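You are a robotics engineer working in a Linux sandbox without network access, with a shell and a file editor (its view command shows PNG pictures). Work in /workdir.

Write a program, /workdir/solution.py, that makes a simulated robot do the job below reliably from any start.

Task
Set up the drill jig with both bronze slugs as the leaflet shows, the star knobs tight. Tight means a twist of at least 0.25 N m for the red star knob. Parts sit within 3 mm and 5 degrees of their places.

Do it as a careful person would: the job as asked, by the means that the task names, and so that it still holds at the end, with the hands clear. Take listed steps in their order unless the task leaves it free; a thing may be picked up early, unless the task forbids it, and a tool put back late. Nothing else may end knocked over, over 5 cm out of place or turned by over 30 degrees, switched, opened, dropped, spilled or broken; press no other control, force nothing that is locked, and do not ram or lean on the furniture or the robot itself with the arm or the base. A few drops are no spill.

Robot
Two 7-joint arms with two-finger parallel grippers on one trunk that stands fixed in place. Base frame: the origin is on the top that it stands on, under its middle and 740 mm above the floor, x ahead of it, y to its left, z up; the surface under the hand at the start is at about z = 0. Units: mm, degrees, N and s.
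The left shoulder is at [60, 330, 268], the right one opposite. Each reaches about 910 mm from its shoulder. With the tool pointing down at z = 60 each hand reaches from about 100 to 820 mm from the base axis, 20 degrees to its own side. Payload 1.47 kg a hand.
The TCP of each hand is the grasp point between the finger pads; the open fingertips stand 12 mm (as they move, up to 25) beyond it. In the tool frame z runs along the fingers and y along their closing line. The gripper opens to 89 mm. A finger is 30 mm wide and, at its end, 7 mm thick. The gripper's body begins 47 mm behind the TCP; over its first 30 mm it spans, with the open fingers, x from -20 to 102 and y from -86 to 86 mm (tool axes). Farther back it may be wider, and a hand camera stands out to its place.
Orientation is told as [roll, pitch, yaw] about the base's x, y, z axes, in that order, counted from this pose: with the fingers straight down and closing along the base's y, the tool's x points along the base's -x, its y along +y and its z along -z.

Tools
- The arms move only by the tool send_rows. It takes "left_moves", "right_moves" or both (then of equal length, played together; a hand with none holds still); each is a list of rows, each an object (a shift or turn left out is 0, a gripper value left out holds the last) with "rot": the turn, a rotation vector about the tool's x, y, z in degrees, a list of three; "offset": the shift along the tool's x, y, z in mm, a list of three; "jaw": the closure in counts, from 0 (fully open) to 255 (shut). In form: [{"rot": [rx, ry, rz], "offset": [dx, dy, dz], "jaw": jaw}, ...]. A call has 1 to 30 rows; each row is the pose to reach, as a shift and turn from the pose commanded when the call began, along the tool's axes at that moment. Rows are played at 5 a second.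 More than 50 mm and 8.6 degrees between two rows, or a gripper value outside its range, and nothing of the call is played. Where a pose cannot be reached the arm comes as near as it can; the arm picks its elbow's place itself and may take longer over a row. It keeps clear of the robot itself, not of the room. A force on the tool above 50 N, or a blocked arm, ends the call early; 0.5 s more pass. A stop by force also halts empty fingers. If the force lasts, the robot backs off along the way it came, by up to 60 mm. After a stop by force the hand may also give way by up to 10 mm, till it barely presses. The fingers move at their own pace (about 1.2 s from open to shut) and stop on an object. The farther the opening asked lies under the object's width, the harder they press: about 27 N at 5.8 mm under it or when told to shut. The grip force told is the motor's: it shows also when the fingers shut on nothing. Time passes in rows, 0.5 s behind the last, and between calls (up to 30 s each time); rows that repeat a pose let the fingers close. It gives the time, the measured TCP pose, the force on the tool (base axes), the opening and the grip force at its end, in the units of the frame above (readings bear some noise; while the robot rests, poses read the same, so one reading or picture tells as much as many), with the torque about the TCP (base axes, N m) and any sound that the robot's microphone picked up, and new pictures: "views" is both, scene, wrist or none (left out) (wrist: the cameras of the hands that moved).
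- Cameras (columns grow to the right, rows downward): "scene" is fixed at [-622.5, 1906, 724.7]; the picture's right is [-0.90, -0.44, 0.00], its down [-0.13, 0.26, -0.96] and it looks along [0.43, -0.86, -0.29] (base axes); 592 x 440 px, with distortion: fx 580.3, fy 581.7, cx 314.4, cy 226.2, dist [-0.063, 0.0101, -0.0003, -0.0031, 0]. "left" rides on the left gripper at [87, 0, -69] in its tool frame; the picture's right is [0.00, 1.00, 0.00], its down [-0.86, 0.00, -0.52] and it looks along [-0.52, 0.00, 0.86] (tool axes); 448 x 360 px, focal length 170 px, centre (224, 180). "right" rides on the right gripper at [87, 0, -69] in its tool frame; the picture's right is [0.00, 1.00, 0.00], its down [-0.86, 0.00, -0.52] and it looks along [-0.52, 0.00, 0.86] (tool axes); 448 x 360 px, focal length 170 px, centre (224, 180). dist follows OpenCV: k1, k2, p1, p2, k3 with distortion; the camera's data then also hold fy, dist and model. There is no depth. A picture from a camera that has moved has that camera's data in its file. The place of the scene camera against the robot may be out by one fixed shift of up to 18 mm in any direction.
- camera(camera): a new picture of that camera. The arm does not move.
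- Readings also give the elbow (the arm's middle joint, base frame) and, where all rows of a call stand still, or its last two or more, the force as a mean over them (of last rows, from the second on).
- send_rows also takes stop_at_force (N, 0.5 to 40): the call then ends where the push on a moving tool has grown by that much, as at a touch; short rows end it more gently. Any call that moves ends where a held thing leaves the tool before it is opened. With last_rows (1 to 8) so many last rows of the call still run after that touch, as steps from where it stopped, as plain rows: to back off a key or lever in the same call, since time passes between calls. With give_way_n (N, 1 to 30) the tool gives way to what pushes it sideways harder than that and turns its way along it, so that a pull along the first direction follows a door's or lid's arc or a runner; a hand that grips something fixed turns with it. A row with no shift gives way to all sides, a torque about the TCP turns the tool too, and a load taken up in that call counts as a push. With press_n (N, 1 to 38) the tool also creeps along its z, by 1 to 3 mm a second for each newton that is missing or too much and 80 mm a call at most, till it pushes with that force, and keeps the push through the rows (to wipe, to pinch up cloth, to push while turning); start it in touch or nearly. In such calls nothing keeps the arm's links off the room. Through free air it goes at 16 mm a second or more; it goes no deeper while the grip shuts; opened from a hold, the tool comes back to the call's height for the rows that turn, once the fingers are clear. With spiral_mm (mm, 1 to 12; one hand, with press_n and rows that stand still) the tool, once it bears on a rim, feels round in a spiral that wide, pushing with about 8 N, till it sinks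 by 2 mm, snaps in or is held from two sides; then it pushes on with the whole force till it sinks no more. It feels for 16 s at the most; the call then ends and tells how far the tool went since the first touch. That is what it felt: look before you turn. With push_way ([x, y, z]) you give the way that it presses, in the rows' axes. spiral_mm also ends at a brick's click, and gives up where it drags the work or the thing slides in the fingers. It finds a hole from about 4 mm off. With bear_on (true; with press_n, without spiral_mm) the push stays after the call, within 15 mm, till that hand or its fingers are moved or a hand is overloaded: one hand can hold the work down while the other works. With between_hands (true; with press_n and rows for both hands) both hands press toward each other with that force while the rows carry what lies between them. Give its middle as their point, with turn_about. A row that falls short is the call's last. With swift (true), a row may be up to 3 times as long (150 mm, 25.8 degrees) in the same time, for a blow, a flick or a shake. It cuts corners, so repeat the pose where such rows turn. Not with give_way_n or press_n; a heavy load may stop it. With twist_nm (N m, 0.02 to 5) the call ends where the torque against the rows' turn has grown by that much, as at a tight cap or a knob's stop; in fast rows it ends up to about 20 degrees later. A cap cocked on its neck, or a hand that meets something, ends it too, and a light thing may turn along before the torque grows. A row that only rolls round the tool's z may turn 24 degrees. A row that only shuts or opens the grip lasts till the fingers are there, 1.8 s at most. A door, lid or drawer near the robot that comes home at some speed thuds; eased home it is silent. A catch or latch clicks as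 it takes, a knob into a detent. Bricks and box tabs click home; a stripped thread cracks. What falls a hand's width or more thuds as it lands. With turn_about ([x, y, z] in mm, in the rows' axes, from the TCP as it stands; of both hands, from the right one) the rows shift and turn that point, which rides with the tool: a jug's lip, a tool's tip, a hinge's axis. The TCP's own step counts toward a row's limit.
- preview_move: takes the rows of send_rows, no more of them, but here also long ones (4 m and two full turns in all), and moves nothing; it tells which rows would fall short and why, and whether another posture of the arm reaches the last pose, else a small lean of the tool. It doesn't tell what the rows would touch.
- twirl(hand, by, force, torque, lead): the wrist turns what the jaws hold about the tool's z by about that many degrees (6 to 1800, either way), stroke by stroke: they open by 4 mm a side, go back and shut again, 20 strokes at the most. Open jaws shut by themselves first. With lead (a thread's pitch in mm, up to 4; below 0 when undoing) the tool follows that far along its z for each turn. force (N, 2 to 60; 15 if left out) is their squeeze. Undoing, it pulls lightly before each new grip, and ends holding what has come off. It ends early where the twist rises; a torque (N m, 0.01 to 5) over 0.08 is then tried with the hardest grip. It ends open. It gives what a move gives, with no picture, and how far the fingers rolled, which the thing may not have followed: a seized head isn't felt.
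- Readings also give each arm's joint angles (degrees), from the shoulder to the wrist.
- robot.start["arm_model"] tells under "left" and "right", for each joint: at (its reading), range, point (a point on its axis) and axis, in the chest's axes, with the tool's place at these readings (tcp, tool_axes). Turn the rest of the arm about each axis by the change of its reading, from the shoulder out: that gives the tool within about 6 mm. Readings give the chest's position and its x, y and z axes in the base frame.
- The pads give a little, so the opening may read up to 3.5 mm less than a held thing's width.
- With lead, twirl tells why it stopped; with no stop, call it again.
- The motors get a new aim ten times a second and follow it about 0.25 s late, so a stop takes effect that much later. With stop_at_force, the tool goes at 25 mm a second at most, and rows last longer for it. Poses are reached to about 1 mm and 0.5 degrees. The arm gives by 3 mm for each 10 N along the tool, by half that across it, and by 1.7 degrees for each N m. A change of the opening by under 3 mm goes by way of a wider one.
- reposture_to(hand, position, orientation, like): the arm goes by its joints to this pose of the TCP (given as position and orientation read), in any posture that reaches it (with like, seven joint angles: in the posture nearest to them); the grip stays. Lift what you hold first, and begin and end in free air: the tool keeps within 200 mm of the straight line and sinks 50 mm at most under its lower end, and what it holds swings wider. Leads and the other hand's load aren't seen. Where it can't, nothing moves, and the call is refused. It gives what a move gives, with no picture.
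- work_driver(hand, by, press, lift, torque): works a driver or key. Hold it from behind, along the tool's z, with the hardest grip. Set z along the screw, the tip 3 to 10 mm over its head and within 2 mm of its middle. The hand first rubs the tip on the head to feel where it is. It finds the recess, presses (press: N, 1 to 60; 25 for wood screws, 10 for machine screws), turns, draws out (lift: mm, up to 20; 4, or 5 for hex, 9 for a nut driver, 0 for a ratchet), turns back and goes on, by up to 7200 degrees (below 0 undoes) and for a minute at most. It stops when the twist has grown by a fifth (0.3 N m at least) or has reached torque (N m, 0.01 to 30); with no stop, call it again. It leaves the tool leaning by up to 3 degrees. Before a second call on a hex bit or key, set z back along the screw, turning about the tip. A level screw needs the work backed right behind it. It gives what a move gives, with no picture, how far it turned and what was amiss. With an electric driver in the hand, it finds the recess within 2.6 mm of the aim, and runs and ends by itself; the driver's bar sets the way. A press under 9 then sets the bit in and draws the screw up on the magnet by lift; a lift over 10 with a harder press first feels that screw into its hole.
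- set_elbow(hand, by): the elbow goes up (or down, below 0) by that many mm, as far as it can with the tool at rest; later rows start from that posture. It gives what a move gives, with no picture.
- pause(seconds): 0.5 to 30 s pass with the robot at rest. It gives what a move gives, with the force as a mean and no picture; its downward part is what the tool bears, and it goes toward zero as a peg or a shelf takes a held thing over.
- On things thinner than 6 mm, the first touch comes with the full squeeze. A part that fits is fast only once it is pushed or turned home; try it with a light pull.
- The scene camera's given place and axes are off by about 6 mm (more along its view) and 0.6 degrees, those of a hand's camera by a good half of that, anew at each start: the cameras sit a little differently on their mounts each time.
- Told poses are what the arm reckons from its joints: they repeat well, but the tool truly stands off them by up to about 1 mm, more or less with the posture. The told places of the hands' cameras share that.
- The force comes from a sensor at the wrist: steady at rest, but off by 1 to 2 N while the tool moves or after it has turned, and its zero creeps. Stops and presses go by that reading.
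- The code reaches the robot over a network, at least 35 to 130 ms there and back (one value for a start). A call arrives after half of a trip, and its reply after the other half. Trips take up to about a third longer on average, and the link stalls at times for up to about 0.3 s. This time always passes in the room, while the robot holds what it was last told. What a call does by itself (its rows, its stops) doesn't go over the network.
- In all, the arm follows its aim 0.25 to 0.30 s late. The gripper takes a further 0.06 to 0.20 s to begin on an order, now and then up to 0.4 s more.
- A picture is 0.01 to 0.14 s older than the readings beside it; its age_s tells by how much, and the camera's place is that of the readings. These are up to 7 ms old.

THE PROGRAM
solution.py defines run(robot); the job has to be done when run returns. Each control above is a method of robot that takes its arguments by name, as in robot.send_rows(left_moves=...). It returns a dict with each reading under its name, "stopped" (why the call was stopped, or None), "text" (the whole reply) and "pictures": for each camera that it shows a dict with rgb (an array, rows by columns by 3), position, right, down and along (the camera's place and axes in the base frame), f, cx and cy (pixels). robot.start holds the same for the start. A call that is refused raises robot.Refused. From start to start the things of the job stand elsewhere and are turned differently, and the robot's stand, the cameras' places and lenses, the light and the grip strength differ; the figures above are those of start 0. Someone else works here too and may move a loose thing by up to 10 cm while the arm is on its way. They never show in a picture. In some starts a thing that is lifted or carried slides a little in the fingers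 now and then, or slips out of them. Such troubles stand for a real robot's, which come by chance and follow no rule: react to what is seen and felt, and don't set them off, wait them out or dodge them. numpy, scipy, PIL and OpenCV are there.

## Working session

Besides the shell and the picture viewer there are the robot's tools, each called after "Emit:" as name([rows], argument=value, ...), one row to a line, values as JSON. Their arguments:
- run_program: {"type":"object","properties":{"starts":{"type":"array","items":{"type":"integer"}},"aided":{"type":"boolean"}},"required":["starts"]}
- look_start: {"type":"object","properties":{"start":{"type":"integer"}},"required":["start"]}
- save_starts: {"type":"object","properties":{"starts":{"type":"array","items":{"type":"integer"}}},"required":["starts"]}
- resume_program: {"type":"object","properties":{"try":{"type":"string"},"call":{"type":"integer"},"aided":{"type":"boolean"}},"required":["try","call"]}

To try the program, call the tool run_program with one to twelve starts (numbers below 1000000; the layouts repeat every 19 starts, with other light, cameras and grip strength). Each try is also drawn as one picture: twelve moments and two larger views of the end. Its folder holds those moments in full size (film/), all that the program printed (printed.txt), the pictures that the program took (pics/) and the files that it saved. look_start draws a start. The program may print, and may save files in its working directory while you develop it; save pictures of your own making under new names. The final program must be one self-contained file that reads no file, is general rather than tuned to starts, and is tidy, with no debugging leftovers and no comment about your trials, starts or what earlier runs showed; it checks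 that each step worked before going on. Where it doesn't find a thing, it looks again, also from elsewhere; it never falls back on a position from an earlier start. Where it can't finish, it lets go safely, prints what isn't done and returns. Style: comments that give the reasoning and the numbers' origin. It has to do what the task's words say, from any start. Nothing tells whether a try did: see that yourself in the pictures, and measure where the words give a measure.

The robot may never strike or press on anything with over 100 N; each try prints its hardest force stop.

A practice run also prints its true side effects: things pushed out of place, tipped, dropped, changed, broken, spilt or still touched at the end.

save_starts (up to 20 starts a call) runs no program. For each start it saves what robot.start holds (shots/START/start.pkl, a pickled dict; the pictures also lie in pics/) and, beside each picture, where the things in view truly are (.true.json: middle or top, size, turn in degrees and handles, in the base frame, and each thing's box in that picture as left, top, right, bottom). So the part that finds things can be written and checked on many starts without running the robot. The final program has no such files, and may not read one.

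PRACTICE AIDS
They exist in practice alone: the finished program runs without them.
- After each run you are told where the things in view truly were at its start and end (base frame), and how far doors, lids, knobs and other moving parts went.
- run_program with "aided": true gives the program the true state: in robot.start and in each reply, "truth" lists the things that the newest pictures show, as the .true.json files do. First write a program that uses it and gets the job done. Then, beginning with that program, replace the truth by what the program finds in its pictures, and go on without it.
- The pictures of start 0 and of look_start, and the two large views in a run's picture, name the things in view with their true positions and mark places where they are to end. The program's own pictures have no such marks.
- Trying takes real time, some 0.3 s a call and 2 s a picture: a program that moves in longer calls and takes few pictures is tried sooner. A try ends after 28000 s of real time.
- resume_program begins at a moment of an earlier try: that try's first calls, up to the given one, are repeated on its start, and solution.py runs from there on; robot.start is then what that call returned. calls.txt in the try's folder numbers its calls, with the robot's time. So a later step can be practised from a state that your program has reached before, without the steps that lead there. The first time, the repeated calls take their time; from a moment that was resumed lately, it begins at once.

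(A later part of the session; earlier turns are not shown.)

```bash
cd /workdir; cat src/10_head.py src/20_shapes.py
```

```text
"""Sets up the drill jig as its leaflet shows.

The leaflet's steps: rest pillars and seat rings, slugs, leaves, drill guides, washers, star knobs.
The program finds the jig, calibrates the hand cameras on it and surveys the bench. For each part
it then looks closely, stands the part up if it has tipped over, picks it, checks it in the hand,
feels it into its place and checks it there. Units are mm, degrees and N.
"""
import contextlib
import itertools

import cv2
import numpy as np
from scipy import ndimage
from scipy.spatial.transform import Rotation

UP = np.array([0., 0., 1.])
TOOL_DOWN = np.diag([-1., 1., -1.])     # the tool's axes at orientation [0, 0, 0]
SIDES = ('left', 'right')


# ---------------------------------------------------------------------------- poses

def turn(vector):
    """Rotation matrix of a rotation vector in degrees."""
    return Rotation.from_rotvec(vector, degrees=True).as_matrix()


def turn_of(R):
    return Rotation.from_matrix(R).as_rotvec(degrees=True)


def tool_axes(orientation):
    return Rotation.from_euler('xyz', orientation, degrees=True).as_matrix() @ TOOL_DOWN


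def orientation_of(R):
    return Rotation.from_matrix(R @ TOOL_DOWN).as_euler('xyz', degrees=True)


def unit(v):
    return v / (np.linalg.norm(v, axis=-1, keepdims=True) + 1e-12)


def angle_between(a, b):
    return np.degrees(np.arccos(np.clip(unit(a) @ unit(b), -1, 1)))


def heading(v):
    return np.degrees(np.arctan2(v[..., 1], v[..., 0]))


def level(degrees):
    """The level unit vector with this heading."""
    return np.array([np.cos(np.radians(degrees)), np.sin(np.radians(degrees)), 0.])


class Pose:
    """A position p and axes R (as columns)."""

    def __init__(self, p, R=np.eye(3)):
        self.p, self.R = np.array(p, float), np.array(R, float)

    def __matmul__(self, other):
        return Pose(self.outer(other.p), self.R @ other.R)

    def inverse(self):
        return Pose(-self.p @ self.R, self.R.T)

    def outer(self, points):
        return np.asarray(points) @ self.R.T + self.p

    def inner(self, points):
        return (np.asarray(points) - self.p) @ self.R

    def shifted(self, by):
        return Pose(self.p + by, self.R)

    def at_height(self, z):
        return Pose([self.p[0], self.p[1], z], self.R)

    def flattened(self):
        return Pose([*self.p[:2], 0], turn(heading(self.R[:, 0]) * UP))

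    def nudged(self, step):
        """Shifted by step[:3] and turned about its own origin by step[3:]."""
        return Pose(self.p + step[:3], turn(step[3:]) @ self.R)

    def step_to(self, other):
        return np.concatenate([other.p - self.p, turn_of(other.R @ self.R.T)])

    @property
    def axis(self):
        return self.R[:, 2]

    @property
    def tilt(self):
        return angle_between(self.axis, UP)


ORIGIN = Pose([0, 0, 0])


class Trouble(Exception):
    """A step did not go as planned; the job looks again and tries anew."""


# ---------------------------------------------------------------------------- shapes

def circle(radius, x=0., y=0.):
    """Points about 2 mm apart, counter-clockwise."""
    a = np.linspace(0, 2 * np.pi, max(16, int(np.pi * radius)), endpoint=False)
    return np.stack([x + radius * np.cos(a), y + radius * np.sin(a)], 1)


def rectangle(half_x, half_y, x=0., y=0., corner=0.5):
    a = np.radians(np.arange(0, 360, 0.5) + 0.25)
    way = np.stack([np.cos(a), np.sin(a)], 1)
    rim = np.sign(way) * [half_x - corner, half_y - corner] + corner * way
    rim = np.vstack([rim, rim[:1]])
    run = np.concatenate([[0], np.cumsum(np.linalg.norm(np.diff(rim, axis=0), axis=1))])
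    at = np.linspace(0, run[-1], int(run[-1] / 2), endpoint=False)
    return np.stack([x + np.interp(at, run, rim[:, 0]), y + np.interp(at, run, rim[:, 1])], 1)


def star(tip, notch):
    a = np.radians(np.arange(0, 360, 5.))
    radius = (tip + notch) / 2 + (tip - notch) / 2 * np.cos(6 * a)
    return np.stack([radius * np.cos(a), radius * np.sin(a)], 1)


def raised(outline, z):
    return np.column_stack([outline, np.full(len(outline), float(z))])


def raster(xs, ys, z):
    return np.stack(np.meshgrid(xs, ys, [float(z)], indexing='ij'), -1)[:, :, 0]


def rim_edges(outline, z):
    """An outline at height z as edge samples: rows of point and tangent."""
    tangent = unit(np.roll(outline, -1, 0) - np.roll(outline, 1, 0))
    return np.hstack([raised(outline, z), raised(tangent, 0)])


class Shape:
    """A stack of prisms, each (height, outline, [(x, radius) of its bores]), from the bottom up.

    The origin is half way up the axis.
    """

    def __init__(self, name, material, layers):
        self.name, self.material = name, material
        self.height = sum(layer[0] for layer in layers)
        levels = np.cumsum([0] + [layer[0] for layer in layers]) - self.height / 2
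        self.layers = [(levels[i], levels[i + 1], outline, bores)
                       for i, (_, outline, bores) in enumerate(layers)]
        self.radius = max(np.linalg.norm(layer[1], axis=1).max() for layer in layers)
        widest = [layer for layer in self.layers if np.linalg.norm(layer[2], axis=1).max() > self.radius - 0.1]
        self.widest = np.array([widest[0][0], widest[-1][1]])       # the span that fingers grip
        self.reach = np.hypot(self.radius, self.height / 2)
        rims = {}
        for low, high, outline, bores in self.layers:
            for z, rim in itertools.product((low, high), [outline] + [circle(r, x) for x, r in bores]):
                # A rim that two layers share lies in a smooth wall and shows no edge.
                if rims.pop((z, rim.tobytes()), None) is None:
                    rims[z, rim.tobytes()] = rim_edges(rim, z)
        self.rims = np.vstack(list(rims.values()))
        self.skin = np.vstack([raised(outline[::2], z) for low, high, outline, _ in self.layers
                               for z in np.linspace(low, high, 2 + int((high - low) / 6))])

    def contains(self, points, grow=0.):
        x, y, z = np.moveaxis(points, -1, 0)
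        radius, bearing = np.hypot(x, y), np.arctan2(y, x)
        inside = np.zeros(x.shape, bool)
        for low, high, outline, bores in self.layers:
            wall = np.interp(bearing, np.arctan2(outline[:, 1], outline[:, 0]),
                             np.linalg.norm(outline, axis=1), period=2 * np.pi)
            here = (z >= low) & (z <= high) & (radius < wall + grow)
            for at, r in bores:
                here &= np.hypot(x - at, y) > r - grow
            inside |= here
        return inside

    def hides(self, points, eye):
        """Which of these points the shape hides from the eye (all in the shape's frame)."""
        way = unit(eye - points)
        nearest = -np.sum(points * way, 1, keepdims=True)
        first = np.maximum(0.8, nearest - self.reach)
        steps = first + (nearest + self.reach - first).clip(0) * np.linspace(0, 1, 20) ** 1.6
        return self.contains(points[:, None] + steps[..., None] * way[:, None], -0.3).any(1)

    def edges(self, eye):
        """The rims, and the lines where walls curve out of sight, that show from the eye."""
        edges = [self.rims]
        for low, high, outline, _ in self.layers:
            side, ray = np.roll(outline, -1, 0) - outline, eye[:2] - outline
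            facing = side[:, 1] * ray[:, 0] - side[:, 0] * ray[:, 1] > 0
            for x, y in outline[facing != np.roll(facing, 1)]:
                edges.append([[x, y, z, 0, 0, 1] for z in np.arange(low + 1.5, high - 0.9, 2)])
        edges = np.vstack(edges)
        return edges[~self.hides(edges[:, :3], eye)]

    def lowest(self, R):
        """How far the shape reaches below its origin when it is turned by R."""
        return -(self.skin @ R[2]).min()


# The kit's sizes, measured in calibrated close-up pictures and between the fingers.
PILLAR = Shape('rest pillar', 'pale', [(11, circle(4.6), []), (36, circle(9), []), (15, circle(3.7), [])])
RING = Shape('seat ring', 'pale', [(12, circle(21), [(0, 4.5)]), (10, circle(21), [(0, 15.5)])])
SLUG = Shape('slug', 'bronze', [(36, circle(14.7), [])])
LEAF = Shape('jig leaf', 'blue', [(12, rectangle(55, 14, corner=4), [(-37, 6.9), (5, 3.9), (41, 3.9)])])
GUIDE = Shape('drill guide', 'black', [(10.4, circle(6.6), [(0, 5)]), (11.6, circle(10.7), [(0, 5)])])
WASHER = Shape('washer', 'brass', [(5, circle(12), [(0, 4.7)])])
KNOB = Shape('star knob', 'red', [(10.4, circle(8.5), [(0, 3.8)]), (12.6, star(18.6, 15.5), [(0, 3.8)])])
STUD = Shape('stud', 'pale', [(65, circle(4), [])])
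BASE = Shape('jig base', 'pale', [(20, rectangle(65, 100, corner=3), [])])

# All work is planned in the jig's frame: on the bench under the middle of the jig's base, with x
# away from its yellow label. The base sits in corner stops on the kit board, so the board, its
# holders and the leaflet behind it have their places in that frame too.
BOARD_TOP, BASE_TOP, STUD_TOP = 8., 28., 93.
STATIONS = (-50., 50.)                  # y of the two clamps
POCKET_X, STUD_X, HOLE_X, LABEL_X = -34., 8., 44., -53.5
LABEL_SIZE = np.array([15., 46.])
BASE_EDGES = np.vstack([rim_edges(outline, BASE_TOP) for outline in (
    [rectangle(65, 100, corner=3), rectangle(*LABEL_SIZE / 2, LABEL_X)]
    + [circle(21.8, POCKET_X, y) for y in STATIONS] + [circle(5.5, HOLE_X, y) for y in STATIONS]
    + [circle(4.9, x, y) for x in (-53, 53) for y in (-88, 88)])])
STUDS = [(STUD, Pose([STUD_X, y, STUD_TOP - STUD.height / 2])) for y in STATIONS]
PEGS = np.array([(-155., y, 15.) for y in (-175, 175)])     # the shoulders that washers are kept on
NESTS = np.array([(-90., y, 20.) for y in (-245, -175, 175, 245)])
HOLDERS = ([(rectangle(4, 23, x, y), 15.) for x in (-15, 55) for y in (-255, 255)]
           + [(circle(11.5, x, y), z) for x, y, z in NESTS] + [(circle(6, x, y), z + 6) for x, y, z in PEGS]
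           + [(rectangle(14, 14, x, y), 18.) for x in (-59, 59) for y in (-94, 94)])
LEAFLET_X, LEAFLET_HALF, LEAFLET_TOP = 128., 214., 268.     # it leans back by 30 degrees

# The leaflet's steps in their order, with the x and the height of each part's middle when it is home.
STEPS = {PILLAR: (HOLE_X, 48.), RING: (POCKET_X, 27.), SLUG: (POCKET_X, 46.), LEAF: (STUD_X - 5, 70.),
         GUIDE: (POCKET_X, 76.6), WASHER: (STUD_X, 78.5), KNOB: (STUD_X, 92.5)}
# How far above its home a part reaches the rim of its hole or the tip of the stud.
ENTRY = {PILLAR: 11., RING: 12., SLUG: 10., LEAF: 29., GUIDE: 10.4, WASHER: 17., KNOB: 12.}
HELD_DOWN_BY = {PILLAR: LEAF, RING: SLUG, SLUG: LEAF, LEAF: WASHER, WASHER: KNOB}
THREAD_START, PITCH = 7.5, 1.25         # a knob rests on the M8 thread this far above its home


def home_of(shape, station):
    return Pose([STEPS[shape][0], station, STEPS[shape][1]])


def is_home(shape, pose, station, above=0.):
    """Within the task's 3 mm and 5 degrees, less what a picture may be off."""
    x, y, z = pose.p - home_of(shape, station).p
    askew = abs(heading(pose.R[:, 0])) if shape is LEAF else 0
    return np.hypot(x, y) < 2.5 and -3 < z < 2.2 + above and max(pose.tilt, askew) < 4


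def ground_height(points):
    """The height of the bench, the board or the jig's base under these points."""
    x, y = points[..., 0], points[..., 1]
    return np.select([(np.abs(x) < 65) & (np.abs(y) < 100), (np.abs(x + 40) < 160) & (np.abs(y) < 400)],
                     [BASE_TOP, BOARD_TOP], 0.)


# ---------------------------------------------------------------------------- the gripper

BODY_BACK = 47.                         # from the TCP back to the gripper's body
FINGER_HALF = 15.
# A finger's thickness against the distance from its tip; the linkage flares out behind it.
FINGER_PROFILE = np.array([(0, 7.5), (16, 7.5), (18, 12), (38, 12), (44, 17), (62, 33), (73, 42)])
CAMERA_AT = np.array([87., 0., -69.])


def tip_reach(width):
    """How far the fingertips stand beyond the TCP: each finger swings on a 55 mm link."""
    return np.sqrt(55 ** 2 - (width / 2 - 9) ** 2) - 30


def jaw_for(width):
    return int(round(np.clip(255 * (1 - width / 89), 0, 255)))


def box_points(x, y, z, step):
    """Points on the faces of a box with these (low, high) spans."""
    axes = [np.linspace(*span, 2 + int((span[1] - span[0]) / step)) for span in (x, y, z)]
    points = np.stack(np.meshgrid(*axes), -1).reshape(-1, 3)
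    return points[np.isclose(points[..., None], [x, y, z]).any((1, 2))]


def hand_points(narrow, wide):
    """The hand's skin in the tool's frame, for fingers that move between two openings."""
    tip, parts = tip_reach(narrow), []
    for (front, _), (back, thick) in zip(FINGER_PROFILE, FINGER_PROFILE[1:]):
        finger = box_points((-FINGER_HALF, FINGER_HALF), (narrow / 2, wide / 2 + thick), (tip - back, tip - front),
                            5 if front == 0 else 9)
        parts += [finger, finger * [1, -1, 1]]
    # The body, the camera on its bracket, the housing and the wrist, each with 3 mm to spare.
    half = max(70, wide / 2 + 45)
    parts += [box_points((-23, 23), (-half, half), (-80, 3 - BODY_BACK), 9),
              box_points((23, 105), (-28, 28), (-130, 3 - BODY_BACK), 11),
              box_points((-40, 40), (-58, 58), (-150, -80), 14)]
    parts += [raised(circle(46)[::8], z) for z in range(-290, -150, 25)]
    return np.vstack(parts)
```

```bash
cd /workdir; cat src/30_view.py
```

```text
# ---------------------------------------------------------------------------- pictures

# Each material's mean and spread of log red/green, log blue/green and log brightness, counted from
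# the kit board's. Measured in hand-camera pictures; so counted, they hold under any colour cast.
TINTS = {'board': ((0, 0, 0), (0.04, 0.025, 0.25)),
         'bench': ((0.28, -0.19, 0.33), (0.025, 0.02, 0.3)),
         'pale': ((0.22, -0.09, 0.3), (0.035, 0.035, 0.45)),
         'black': ((0.17, 0.03, -1.1), (0.1, 0.07, 0.45)),
         'blue': ((-0.12, 0.35, 0), (0.12, 0.08, 0.5)),
         'bronze': ((0.56, -0.48, -0.3), (0.1, 0.11, 0.55)),
         'brass': ((0.32, -0.48, 0.25), (0.05, 0.12, 0.35)),
         'red': ((1.08, -0.1, -0.2), (0.25, 0.07, 0.5))}


def tints(rgb):
    red, green, blue = np.moveaxis(np.log(rgb + 8), -1, 0)
    return np.stack([red - green, blue - green, (red + green + blue) / 3], -1)


def sample(image, pixels):
    pixels = np.asarray(pixels, np.float32)
    grid = pixels.reshape(-1, 1, 2) if pixels.ndim == 2 else pixels.reshape(len(pixels), -1, 2)
    found = cv2.remap(image, grid, None, cv2.INTER_LINEAR, borderMode=cv2.BORDER_REPLICATE)
    return found.reshape(pixels.shape[:-1] + image.shape[2:])


class View:
    """One picture of a hand camera, with the hand's pose and opening."""

    def __init__(self, picture, hand, width, eye, mount, load=()):
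        """eye: the camera's told pose in the tool's frame; load: points of a held part, to be masked out."""
        self.rgb = np.asarray(picture['rgb'], np.float32)
        self.f, self.centre = picture['f'], np.array([picture['cx'], picture['cy']])
        self.hand, self.told, self.width, self.load = hand, hand @ eye, width, load
        self.colours = self.ridges = None
        self.remount(mount)

    def remount(self, mount):
        """Applies the camera's calibration and masks the gripper out of the picture."""
        self.camera = self.told @ mount
        self.clear = np.ones(self.rgb.shape[:2], np.float32)
        tip = tip_reach(self.width)
        for side in (-1, 1):
            for pair in zip(FINGER_PROFILE, FINGER_PROFILE[1:]):
                self.mask([(x, side * (self.width / 2 + y), tip + 1 - back) for back, thick in pair
                           for y in (0, thick + 2) for x in (-FINGER_HALF, FINGER_HALF + 1)])
        if len(self.load):
            self.mask(self.load)
        self.clear[305:] = 0            # the gripper's body fills the picture from this row on

    def mask(self, tool_points):
        hull = cv2.convexHull(np.int32(self.project(self.hand.outer(tool_points)).round()))
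        cv2.fillConvexPoly(self.clear, hull, 0)

    def project(self, points):
        q = self.camera.inner(points)
        return self.centre + self.f * q[..., :2] / np.maximum(q[..., 2:], 1.)

    def on_plane(self, pixels, z):
        """Where the rays through these pixels meet the level z."""
        flat = (np.asarray(pixels) - self.centre) / self.f
        rays = np.concatenate([flat, np.ones_like(flat[..., :1])], -1) @ self.camera.R.T
        return self.camera.p + rays * (z - self.camera.p[2]) / np.minimum(rays[..., 2:], -1e-3)

    def shows(self, points, border=4):
        """Which points are in the picture and not behind the gripper."""
        pixels, local = self.project(points), self.hand.inner(points)
        inside = ((pixels > border) & (pixels < np.array(self.clear.shape[::-1]) - border - 1)).all(-1)
        between = (np.abs(local[..., 1]) < self.width / 2 - 0.5) & (pixels[..., 1] < 305)
        return inside & (between | (sample(self.clear, pixels) > 0.99))

    def sort_colours(self, board_tint):
        """Works out, for each pixel, how likely it is to show each material, and an edge."""
        tint = tints(cv2.GaussianBlur(self.rgb, (0, 0), 0.7)) - board_tint
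        # The exposure changes from picture to picture; the board and the bench tell by how much.
        levels = [tint[(np.abs(tint[..., :2] - TINTS[ground][0][:2]) < 0.04).all(-1) & (self.clear > 0), 2]
                  - TINTS[ground][0][2] for ground in ('board', 'bench')]
        tint[..., 2] -= np.median(np.concatenate(levels + [[0.]]))
        odds = {name: (1 + (((tint - np.float32(mean)) / np.float32(spread)) ** 2).sum(-1) / 6) ** -4.5
                / np.prod(spread) for name, (mean, spread) in TINTS.items()}
        total = sum(odds.values())
        self.colours = {name: np.float32(odds[name] / total) for name in odds}
        for metal in ('bronze', 'brass'):       # glare washes a metal's colour out
            self.colours[metal] = np.maximum(self.colours[metal], np.float32(0.5) * (self.rgb[..., 0] > 245))
        # Each pixel's edge as a vector at twice its angle, so that both senses of a step look alike.
        layers = np.dstack([self.rgb * 150 / (50 + cv2.blur(self.rgb.mean(2), (7, 7)))[..., None],
                            40 * (self.colours['board'] + self.colours['bench'])])
        right, down = (cv2.Sobel(layers, cv2.CV_32F, *way) / 4 for way in ((1, 0), (0, 1)))
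        doubled = np.dstack([(right ** 2 - down ** 2).sum(2), 2 * (right * down).sum(2)])
        strength = np.sqrt((right ** 2 + down ** 2).sum(2))
        self.ridges = cv2.GaussianBlur(np.float32(unit(doubled) * edge_weight(strength / 1.5)[..., None]), (0, 0), 0.6)

    def mm_per_pixel(self, point):
        return self.camera.inner(point)[2] / self.f

    def find_edges(self, points, tangents, reach):
        """Looks across each expected edge for the strongest step in colour within reach pixels.

        Returns the step's offset in pixels, its strength, and the offset's gradient by the point.
        """
        pixels = self.project(points)
        along = unit(self.project(points + 0.5 * tangents) - pixels)
        across = along[:, ::-1] * [1, -1]
        s = np.arange(-reach - 1, reach + 1.01, 0.5)
        line = pixels[:, None] + s[:, None] * across[:, None]
        profile = sum(sample(self.rgb, line + k * along[:, None]) for k in (-0.8, 0, 0.8)) / 3
        # Steps count relative to the brightness, so that dark parts and shadows yield edges too.
        step = np.linalg.norm(profile[:, 2:] - profile[:, :-2], axis=2)
        step *= 150 / (50 + profile.mean((1, 2)))[:, None]
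        peak = (step[:, 1:-1] >= step[:, 2:]) & (step[:, 1:-1] >= step[:, :-2])
        merit = peak * np.minimum(step[:, 1:-1], 30 + step[:, 1:-1] / 2) * np.exp(-0.5 * (s[2:-2] / reach) ** 2)
        rows, best = np.arange(len(points)), merit.argmax(1)
        a, b, c = (step[rows, best + k] for k in range(3))
        offset = s[best + 2] + 0.5 * np.clip(0.5 * (a - c) / np.minimum(a - 2 * b + c, -1e-6), -1, 1)
        lean = -np.sum(across * (pixels - self.centre), 1) / self.f
        gradient = np.column_stack([across, lean]) @ self.camera.R.T
        return offset, b * peak[rows, best], gradient * self.f / self.camera.inner(points)[:, 2:]


def edge_weight(strength):
    """0 for a step within the pictures' grain, 1 for a clear edge."""
    return np.clip((strength - 6) / 18, 0, 1)


def edge_support(offset, strength):
    return edge_weight(strength) * np.exp(-0.5 * (offset / 0.7) ** 2)


def robust_step(J, offset, weight, reach, stiffness, pull):
    """Least squares for J step = offset, deaf to strays, with springs that ask for step = pull."""
    step = np.zeros(J.shape[1])
    for _ in range(4):
        w = weight / (1 + ((offset - J @ step) / max(0.45, reach / 3)) ** 2) ** 2
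        step = np.linalg.solve(J.T @ (w[:, None] * J) + stiffness, J.T @ (w * offset) + stiffness @ pull)
    return step


def seen_edges(view, shape, pose, others=()):
    edges = shape.edges(pose.inner(view.camera.p))
    points = pose.outer(edges[:, :3])
    seen = view.shows(points)
    for other, at in others:
        seen &= ~other.hides(at.inner(points), at.inner(view.camera.p))
    return edges[seen]


class Fit:
    """A shape's pose, and how well the pictures bear out its edges there."""

    def __init__(self, shape, pose, support):
        self.shape, self.pose = shape, pose
        self.support = support.sum() / max(len(support), 20)
        # Chance alone supports about a third of any outline; what exceeds that is explained.
        self.explained = (support - 0.33).sum()


def fit_pose(shape, pose, views, spread, reaches=(3, 2, 1.5, 1.5), expected=None, others=()):
    """Moves a shape until its edges lie on the pictures' edges.

    spread: how far each of x, y, z and the three turns may plausibly be from the expected pose.
    others: shapes with their poses that may stand in the way.
    """
    expected, stiffness = expected or pose, np.diag(1 / np.array(spread, float) ** 2)
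    support, seen_at = np.zeros(0), None
    for reach in reaches:
        if seen_at is None or np.linalg.norm(seen_at.step_to(pose)) > 3:
            seen_at, edges = pose, [seen_edges(view, shape, pose, others) for view in views]
        rows = []
        for view, local in zip(views, edges):
            if len(local):
                points = pose.outer(local[:, :3])
                offset, strength, gradient = view.find_edges(points, local[:, 3:] @ pose.R.T, reach)
                rows.append(np.column_stack([gradient, np.radians(np.cross(points - pose.p, gradient)),
                                             offset, strength]))
        if not rows:
            break
        rows = np.vstack(rows)
        J, offset, strength = rows[:, :6], rows[:, 6], rows[:, 7]
        step = robust_step(J, offset, edge_weight(strength), reach, stiffness, pose.step_to(expected))
        pose, support = pose.nudged(step), edge_support(offset - J @ step, strength)
    return Fit(shape, pose, support)


def slide_onto_edges(shape, pose, views, shifts, others=()):
    """The pose moved by the one of these shifts that meets most edges, and how many it meets."""
    met = np.zeros(len(shifts))
    for view in views:
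        local = seen_edges(view, shape, pose, others)[::2]
        if len(local):
            points = pose.outer(local[:, :3])
            u, v = unit(view.project(points + 0.5 * local[:, 3:] @ pose.R.T) - view.project(points)).T
            ridges = sample(view.ridges, view.project(points + shifts[:, None]))
            met += (ridges * np.column_stack([v ** 2 - u ** 2, -2 * u * v])).sum((1, 2)) - 0.25 * len(local)
    return pose.shifted(shifts[met.argmax()]), met.max()


def label_poses(view):
    """The jig's frame as each yellow blob of the label's size would have it."""
    red, green, blue = np.moveaxis(cv2.GaussianBlur(view.rgb, (0, 0), 0.8), -1, 0)
    yellow = (green - blue > 0.3 * green + 10) & (green > 0.72 * red) & (red > 0.85 * green)
    yellow = cv2.morphologyEx(np.uint8(yellow & (view.clear > 0)), cv2.MORPH_CLOSE, np.ones((3, 3)))
    poses = []
    for outline in cv2.findContours(yellow, cv2.RETR_EXTERNAL, cv2.CHAIN_APPROX_NONE)[0]:
        points = view.on_plane(outline[:, 0], BASE_TOP)
        middle, size, yaw = cv2.minAreaRect(np.float32(points[:, :2]))
        if view.mm_per_pixel(points[0]) < 4 and (np.abs(np.sort(size) - LABEL_SIZE) < [9, 11]).all():
            yaw = (yaw + 90 * (size[0] > size[1]) + 90) % 180 - 90      # the label faces the robot
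            poses.append(Pose([*middle, 0] - LABEL_X * level(yaw), turn(yaw * UP)))
    return poses


def fit_jig(views, jig, mount, reaches, calibrated=False):
    """Fits the jig's frame, and the camera's mount unless it is known, to the base's edges."""
    # The jig lies flat on the bench; a hand camera is some 4 mm and 0.4 degrees off its told pose.
    usual, mount_spread = (mount, [1e-3] * 6) if calibrated else (ORIGIN, [4] * 3 + [0.4] * 3)
    stiffness = np.diag(1 / np.array([50, 50, 0.3, 0.03, 0.03, 20] + mount_spread) ** 2)
    support = 0.
    for reach in reaches:
        rows = []
        for view in views:
            view.remount(mount)
            points, tangents = jig.outer(BASE_EDGES[:, :3]), BASE_EDGES[:, 3:] @ jig.R.T
            seen = view.shows(points)
            if seen.sum() < 60:
                continue
            points = points[seen]
            offset, strength, gradient = view.find_edges(points, tangents[seen], reach)
            rows.append(np.column_stack([
                gradient, np.radians(np.cross(points - jig.p, gradient)), -gradient @ view.told.R,
                -np.radians(np.cross(points - view.camera.p, gradient)) @ view.told.R, offset, strength]))
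        if not rows:
            break
        rows = np.vstack(rows)
        J, offset, strength = rows[:, :12], rows[:, 12], rows[:, 13]
        pull = np.concatenate([jig.step_to(jig.flattened()), mount.step_to(usual)])
        # Neighbouring samples share their errors, so five of them count as one.
        step = robust_step(J, offset, edge_weight(strength) / 5, reach, stiffness, pull)
        jig, mount = jig.nudged(step[:6]), mount.nudged(step[6:])
        support = edge_support(offset - J @ step, strength).mean()
    for view in views:
        view.remount(mount)
    return jig.flattened(), mount, support


def find_jig(views):
    """The jig's frame from uncalibrated views, or None."""
    best, found = 0.45, None
    for view in views:
        for guess in label_poses(view):
            for yaw in (0, -5, 5):
                start = Pose(guess.outer([LABEL_X, 0, 0]), turn(yaw * UP) @ guess.R) @ Pose([-LABEL_X, 0, 0])
                jig, _, support = fit_jig([view], start, ORIGIN, (4, 3, 2, 1.5))
                view.remount(ORIGIN)
                if support > best:
                    best, found = support, jig
    return found


def calibrate(views, jig):
    """The jig's frame and the camera's mount from views taken all round the jig.

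    A shift of the camera turns with the hand while the jig stays, which tells the two apart.
    The label's middles give a first estimate, near enough for the edges to lock on.
    """
    J, offsets, label = [], [], jig.outer([LABEL_X, 0, BASE_TOP])
    for view in views:
        for pose in label_poses(view):
            seen = pose.outer([LABEL_X, 0, BASE_TOP])
            if np.linalg.norm(seen - label) < 35:
                ray = seen - view.camera.p
                slide = (np.eye(3) - np.outer(ray, UP) / ray[2])[:2]
                J.append(np.hstack([np.eye(2), -slide @ view.told.R]))
                offsets.append((seen - label)[:2])
    if len(J) < 2:
        return jig, ORIGIN, 0.
    J, offsets = np.vstack(J), np.concatenate(offsets)
    step = np.linalg.solve(J.T @ J + np.diag([0, 0, 0.04, 0.04, 0.04]), J.T @ offsets)
    return fit_jig(views, jig.shifted([*step[:2], 0]), Pose(step[2:]), (5, 4, 3, 2, 1.5, 1.5, 1.5))


def board_tint(views, jig):
    """The board's colour in these views; the median ignores whatever lies on it."""
    points = jig.outer([[x, y, BOARD_TOP] for x in range(-180, 110, 10) for y in range(-250, 251, 10)
                        if x < -85 or abs(y) > 120])
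    return np.median(np.vstack([tints(sample(view.rgb, view.project(points)))[view.shows(points)]
                                for view in views]), 0)
```

```bash
cd /workdir; cat src/40_find.py src/45_check.py src/50_bench.py
```

```text
# ---------------------------------------------------------------------------- finding parts

CELL = 2.5                              # mm, the grid that is searched


def tipped(tilt, step, headings=360):
    return [turn(h * UP) @ turn([tilt, 0, 0]) for h in range(0, headings, step)]


# The ways in which each part can come to rest. A knob that tips lies on its hub and two lobes.
RESTS = {PILLAR: [tipped(0, 360), tipped(90, 15)],
         RING: [tipped(0, 360), tipped(180, 360), tipped(90, 20)],
         SLUG: [tipped(0, 360), tipped(90, 20, 180)],
         LEAF: [tipped(0, 10), tipped(90, 10)],
         GUIDE: [tipped(0, 360), tipped(180, 360), tipped(90, 24)],
         WASHER: [tipped(0, 360)],
         KNOB: [tipped(0, 20, 60), tipped(180, 20, 60), tipped(57, 24)]}


def widest_level(shape, R):
    """How far above its origin a shape that is turned by R shows its widest, topmost section."""
    if abs(R[2, 2]) < 0.9:
        return 0.
    return (shape.widest[:, None] * UP @ R[2]).max() - 0.5


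def section_filter(shape, R):
    """Answers 1 to the shape's widest section, and less where its colour goes on round it."""
    cells = int((shape.reach + 12) / CELL)
    axis = CELL * np.arange(-cells, cells + 1)
    inside = ndimage.binary_fill_holes(shape.contains(raster(axis, axis, widest_level(shape, R)) @ R))
    gap = ndimage.distance_transform_edt(~inside) * CELL
    around = (gap > 3) & (gap < 10)
    return np.float32(inside / inside.sum() - 0.6 * around / around.sum())


def colour_map(views, material, points):
    """How surely the views agree that this material fills these points; near views count most."""
    total, weights = 0., 0.
    for view in views:
        distance = np.linalg.norm(points - view.camera.p, axis=-1)
        weight = view.shows(points) * np.clip((480 - distance) / 280, 0, 1) ** 2
        total, weights = total + weight * sample(view.colours[material], view.project(points)), weights + weight
    return np.float32(total / np.maximum(weights, 0.15))


def guesses(shape, views, cells, hints):
    """At each hint and each patch of the shape's colour: how well that suits, and the likely poses."""
    answers = []
    for rest in RESTS[shape]:
        height = shape.lowest(rest[0]) + widest_level(shape, rest[0])
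        colour = colour_map(views, shape.material, cells + height * UP)
        answers += [cv2.filter2D(colour, -1, section_filter(shape, R), borderType=cv2.BORDER_CONSTANT) for R in rest]
    best, turns = np.max(answers, 0), sum(RESTS[shape], [])
    peaks = (best > 0.22) & (best == ndimage.maximum_filter(best, 1 + 2 * int(0.7 * shape.radius / CELL)))
    if shape.material == 'pale':
        peaks &= (np.abs(cells[..., :2]) > [75, 110]).any(-1)       # the jig's base is pale all over
    spots = [np.unravel_index(np.linalg.norm(cells[..., :2] - hint[:2], axis=-1).argmin(), best.shape) for hint in hints]
    for i, j in spots + sorted(map(tuple, np.argwhere(peaks)), key=lambda peak: -best[peak]):
        near = np.array([answer[max(i - 2, 0):i + 3, max(j - 2, 0):j + 3].max() for answer in answers])
        yield cells[i, j], max(near.max(), 0.3), [Pose(cells[i, j] + shape.lowest(R) * UP, R)
                                                  for R, suits in zip(turns, near) if suits >= near.max() - 0.3]


def nearest_views(views, point, count):
    views = [view for view in views if view.shows(point[None], 12)[0] and view.camera.inner(point)[2] > 30]
    return sorted(views, key=lambda view: np.linalg.norm(view.camera.p - point))[:count]


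def level_fits(shape, poses, views):
    """Fits of the shape on level ground, from the poses that meet most edges within 13 mm."""
    shifts = raster(*[np.arange(-13, 13.1, 1.3)] * 2, 0).reshape(-1, 3)
    slid = sorted((slide_onto_edges(shape, pose, views, shifts) for pose in poses), key=lambda each: -each[1])
    return [fit_pose(shape, pose, views, [3, 3, 0.4, 0.3, 0.3, 20], (3, 2, 1.5)) for pose, _ in slid[:4]]


def leaning_fit(level_fit, views):
    """Lets the part lean on an edge or a holder, if that explains clearly more."""
    shape, best = level_fit.shape, level_fit
    leans = [np.zeros(3)] + [13 * level(h) for h in range(0, 360, 90) if level_fit.support < 0.8]
    for lean, spin in itertools.product(leans, (0, 180) if shape is LEAF else (0,)):
        start = Pose(level_fit.pose.p + 3 * UP, turn(lean) @ turn(spin * UP) @ level_fit.pose.R)
        fit = fit_pose(shape, start, views, [5, 5, 3, 8, 8, 20], (5, 3, 2, 1.5, 1.5))
        if clearly_better(fit, level_fit) and fit.explained > best.explained:
            best = fit
    return best


def has_lookalike(shape, pose):
    """Whether the kit itself has something here that could pass for this part."""
    x, y, _ = pose.p
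    return {PILLAR: pose.tilt > 45 and abs(x + 181) < 12 and abs(y) < 70,           # the board's label
            GUIDE: np.linalg.norm(NESTS[:, :2] - (x, y), axis=1).min() < 6,
            WASHER: abs(x - LABEL_X) < 12 and abs(y) < 28}.get(shape, False)


def find_parts(shape, views, low, high, bench, hints=()):
    """The loose parts of this shape between two corners, the surest first; hints are always tried."""
    cells = raster(np.arange(low[0], high[0], CELL), np.arange(low[1], high[1], CELL), 0)
    cells[..., 2] = bench.ground(cells)
    for peg in PEGS if shape is WASHER else ():
        cells[np.linalg.norm(cells[..., :2] - peg[:2], axis=-1) < 18, 2] = peg[2]
    found = []
    free = (guess for guess in guesses(shape, views, cells, hints) if not bench.taken(guess[0]))
    for _, colour, poses in itertools.islice(free, len(hints) + 12):
        near = nearest_views(views, poses[0].p, 4)
        if not near:
            continue
        fits = sorted(level_fits(shape, poses, near), key=lambda fit: -fit.explained)
        if len(near) > 1 and fits[0].support > 0.3:
            fits += [leaning_fit(fit, near) for fit in fits[:2] if fit.explained >= 0.6 * fits[0].explained]
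        fit = max(fits, key=lambda each: each.explained)
        fit.colour = colour
        fit.sureness = fit.support * np.sqrt(colour) * (0.65 if has_lookalike(shape, fit.pose) else 1)
        if not bench.taken(fit.pose.p):
            found.append(fit)
    found.sort(key=lambda fit: -fit.sureness)
    return [fit for i, fit in enumerate(found)
            if all(np.linalg.norm(fit.pose.p - other.pose.p) > min(shape.radius + 6, 25) for other in found[:i])]


# ---------------------------------------------------------------------------- checking parts

def clearly_better(fit, other):
    """A fit with more freedom always explains a little more, so it has to win by a margin."""
    return fit.explained > other.explained + 0.15 * abs(other.explained) + 5


def fit_at_home(shape, pose, views, others):
    """Fits a part that should be in its hole or on its stud, at whatever height it has come to."""
    heights = np.arange(-4, ENTRY[shape] + 4, 0.7)[:, None] * UP
    starts = [slide_onto_edges(shape, pose @ Pose([0, 0, 0], turn(spin * UP)), views, heights, others)
              for spin in (range(0, 60, 10) if shape is KNOB else (0,))]
    start = max(starts, key=lambda each: each[1])[0]
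    return fit_pose(shape, start, views, [0.6, 0.6, 2, 0.5, 0.5, 5], (2, 1.5, 1.5), others=others)


def fit_in_hand(shape, held, view):
    """Fits a held part in the tool's frame. The pads centre it, but it may have slid between them.

    One camera can't tell how far along its line of sight a small part is. So a slide is taken to go
    the way that the weight pulls; only the long leaf shows a shift across the fingers as well.
    """
    spin = 3 if shape is KNOB else 0.5
    best = firm = fit_pose(shape, held, [view], [0.6, 0.3, 0.5, 0.3, 0.5, spin], (2, 1.5, 1.5))
    across = np.arange(-12, 12.1) if shape is LEAF else [0.]
    shifts = raster(across, np.arange(-4, 20.1, 0.7), 0).reshape(-1, 3)[:, [0, 2, 1]]
    for swung in (0, -7, 7, -15, 15):
        start = slide_onto_edges(shape, Pose(held.p, turn([0, swung, 0]) @ held.R), [view], shifts)[0]
        fit = fit_pose(shape, start, [view], [2 if shape is LEAF else 0.2, 0.3, 4, 0.3, 2, spin], (2, 1.5, 1.5))
        if clearly_better(fit, best) and np.linalg.norm(firm.pose.step_to(fit.pose) / [1, 1, 1, 2, 2, 9]) > 2:
            best = fit
    return best


def sight_home(shape, station, view, mount, bench):
    """A part's home as the picture shows it, which takes out the arm's error in this posture."""
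    jig, _, support = fit_jig([view], ORIGIN, mount, (3, 2, 1.5, 1.5), calibrated=True)
    jig = jig if support > 0.3 and np.linalg.norm(jig.p) < 5 else ORIGIN
    home = jig @ home_of(shape, station)
    # A slug goes into a ring and a guide into a leaf, and those have some play themselves.
    holder = {SLUG: RING, GUIDE: LEAF}.get(shape)
    if holder:
        expected = jig @ home_of(holder, station)
        others = [(other, pose) for other, pose in bench.built() if other is not holder]
        fit = fit_pose(holder, expected, [view], [0.7, 0.7, 0.1, 0.05, 0.05, 1], (2, 1.5, 1.5), others=others)
        if fit.support > 0.45:
            return Pose(fit.pose.outer(expected.inner(home.p)), home.R)
    return home


# ---------------------------------------------------------------------------- the bench

SURVEYED = np.array([(-400., -415.), (230., 415.)])     # the kit board and the bench round it
TALLEST_LOOSE = BOARD_TOP + PILLAR.height + 2           # what may stand anywhere, seen or not
PARK_HEADING = {'left': 160., 'right': -160.}           # an idle arm points back, out of the way


class Part:
    """A part and where it was last seen; station is set once it is home."""

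    def __init__(self, shape, pose, sureness):
        self.shape, self.sureness, self.station = shape, sureness, None
        self.setbacks = 0
        self.put(pose)

    def put(self, pose):
        either_way_up = self.shape in (SLUG, LEAF, WASHER)
        self.pose = pose @ Pose([0, 0, 0], turn([180, 0, 0])) if either_way_up and pose.axis[2] < 0 else pose


class Relief:
    """A map of heights. It has no overhangs, so a hand that is clear of it can leave straight up."""

    LOW, STEP = np.array([-800., -1200.]), 2.
    CELLS = raster(np.arange(LOW[0], 400, STEP), np.arange(LOW[1], 1200, STEP), 0)

    def __init__(self, heights, prisms):
        """prisms: (points whose hull is the footprint, height) to stand on the given heights."""
        canvas = np.zeros(self.CELLS.shape[:2], np.float32)
        for points, height in sorted(prisms, key=lambda prism: prism[1]):
            corners = np.int32(((points[:, 1::-1] - self.LOW[::-1]) / self.STEP).round())
            cv2.fillConvexPoly(canvas, cv2.convexHull(corners), float(height))
        self.grown = {0: np.maximum(np.float32(heights), canvas)}

    def under(self, points, margin):
        """The greatest height within margin of each point."""
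        if margin not in self.grown:
            size = 1 + 2 * int(margin / self.STEP)
            self.grown[margin] = cv2.dilate(self.grown[0], cv2.getStructuringElement(cv2.MORPH_ELLIPSE, (size, size)))
        cell = np.int32((points[..., :2] - self.LOW) / self.STEP + 0.5).clip(0, np.array(self.CELLS.shape[:2]) - 1)
        return self.grown[margin][cell[..., 0], cell[..., 1]]


class Bench:
    """What is known of the work area."""

    def __init__(self, jig, shoulders):
        """jig: its frame as seen from the robot's base; shoulders: by side, in the base frame."""
        self.parts = []
        x, y = Relief.CELLS[..., 0], Relief.CELLS[..., 1]
        heights = ground_height(Relief.CELLS)
        # Other people's things stand beyond the board's ends: a tub, a parcel, another leaflet.
        heights[(y > 416) & (x > -25)] = 135
        heights[(y < -440) & (x > -200)] = 85
        heights[(y < -550) & (x > 60)] = LEAFLET_TOP
        leaflet = np.minimum((x - LEAFLET_X) * np.tan(np.radians(60)), LEAFLET_TOP)
        heights = np.where((np.abs(y) < LEAFLET_HALF) & (x > LEAFLET_X), leaflet, heights)
        heights[x > LEAFLET_X + 195] = 1000                 # the wall right behind the leaflet
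        # The robot itself: the camera mast's foot, clamp and leaning pole, each arm's flange and
        # column, and the shoulder's housing, which juts out at right angles to the parked arm.
        own = [(circle(54), 60), (rectangle(100, 32, -38), 125), (circle(22), 190), (rectangle(180, 25, -195), 1000)]
        own += [(circle(radius, *at[:2]), height) for at in shoulders.values() for radius, height in ((65, 20), (56, 1000))]
        self.fixed = {}
        for side, idle in zip(SIDES, SIDES[::-1]):
            housing = shoulders[idle] + 75 * level(PARK_HEADING[idle] - np.copysign(90, PARK_HEADING[idle]))
            robot = [(jig.inner(raised(outline, 0)), height) for outline, height in own + [(circle(50, *housing[:2]), 1000)]]
            self.fixed[side] = Relief(heights, HOLDERS + [(stud.skin + at.p, STUD_TOP) for stud, at in STUDS] + robot)
        self.posts = jig.inner([ORIGIN.p, *shoulders.values()])

    def relief(self, side, without=None):
        """Everything that stands in the way of the arm on this side."""
        prisms = []
        for part in self.parts:
            pose = part.pose if part.station is None else home_of(part.shape, part.station)
            for low, high, outline, _ in part.shape.layers if part is not without else ():
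                points = pose.outer(np.vstack([raised(outline, low), raised(outline, high)]))
                prisms.append((points, points[:, 2].max()))
        return Relief(self.fixed[side].grown[0], prisms)

    def loose(self, shape):
        return sorted((part for part in self.parts if part.shape is shape and part.station is None),
                      key=lambda part: (part.setbacks // 3, -part.sureness))

    def placed(self, shape):
        return {part.station: part for part in self.parts if part.shape is shape and part.station is not None}

    def built(self):
        """The shapes that stand on the jig, with their poses."""
        parts = [(part.shape, part.pose) for part in self.parts if part.station is not None]
        return [(BASE, Pose([0, 0, BASE_TOP - BASE.height / 2]))] + STUDS + parts

    def exposed(self):
        """The parts on the jig that no later part holds down."""
        return [part for part in self.parts if part.station is not None
                and part.station not in self.placed(HELD_DOWN_BY.get(part.shape))]

    def free_stations(self, shape, point):
        """The stations that still lack this shape, the nearest first."""
        return sorted(set(STATIONS) - set(self.placed(shape)), key=lambda y: abs(y - point[1]))

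    def station_of(self, part, above=0.):
        """The free station at which the part is home, or at most so far above that; or None."""
        return next((station for station in self.free_stations(part.shape, part.pose.p)
                     if is_home(part.shape, part.pose, station, above)), None)

    def ground(self, points):
        """The height of what a loose part would lie on at these points."""
        heights = ground_height(points)
        for leaf in self.placed(LEAF).values():
            heights[(np.abs(points - leaf.pose.p)[..., :2] < [55, 14]).all(-1)] = leaf.pose.p[2] + LEAF.height / 2
        return heights

    def taken(self, point):
        """Whether no loose part can be here."""
        return bool((point[0] > LEAFLET_X and abs(point[1]) < LEAFLET_HALF) or point[0] > LEAFLET_X + 190
                    or np.linalg.norm((self.posts - point)[:, :2], axis=1).min() < 58)

    def knows(self, fit):
        """Whether what was seen is one of the known parts."""
        return any(np.linalg.norm((part.pose.p - fit.pose.p)[:2]) < 18 if part.shape is fit.shape
                   else np.linalg.norm(part.pose.p - fit.pose.p) < 10 and part.sureness > fit.sureness
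                   for part in self.parts)
```

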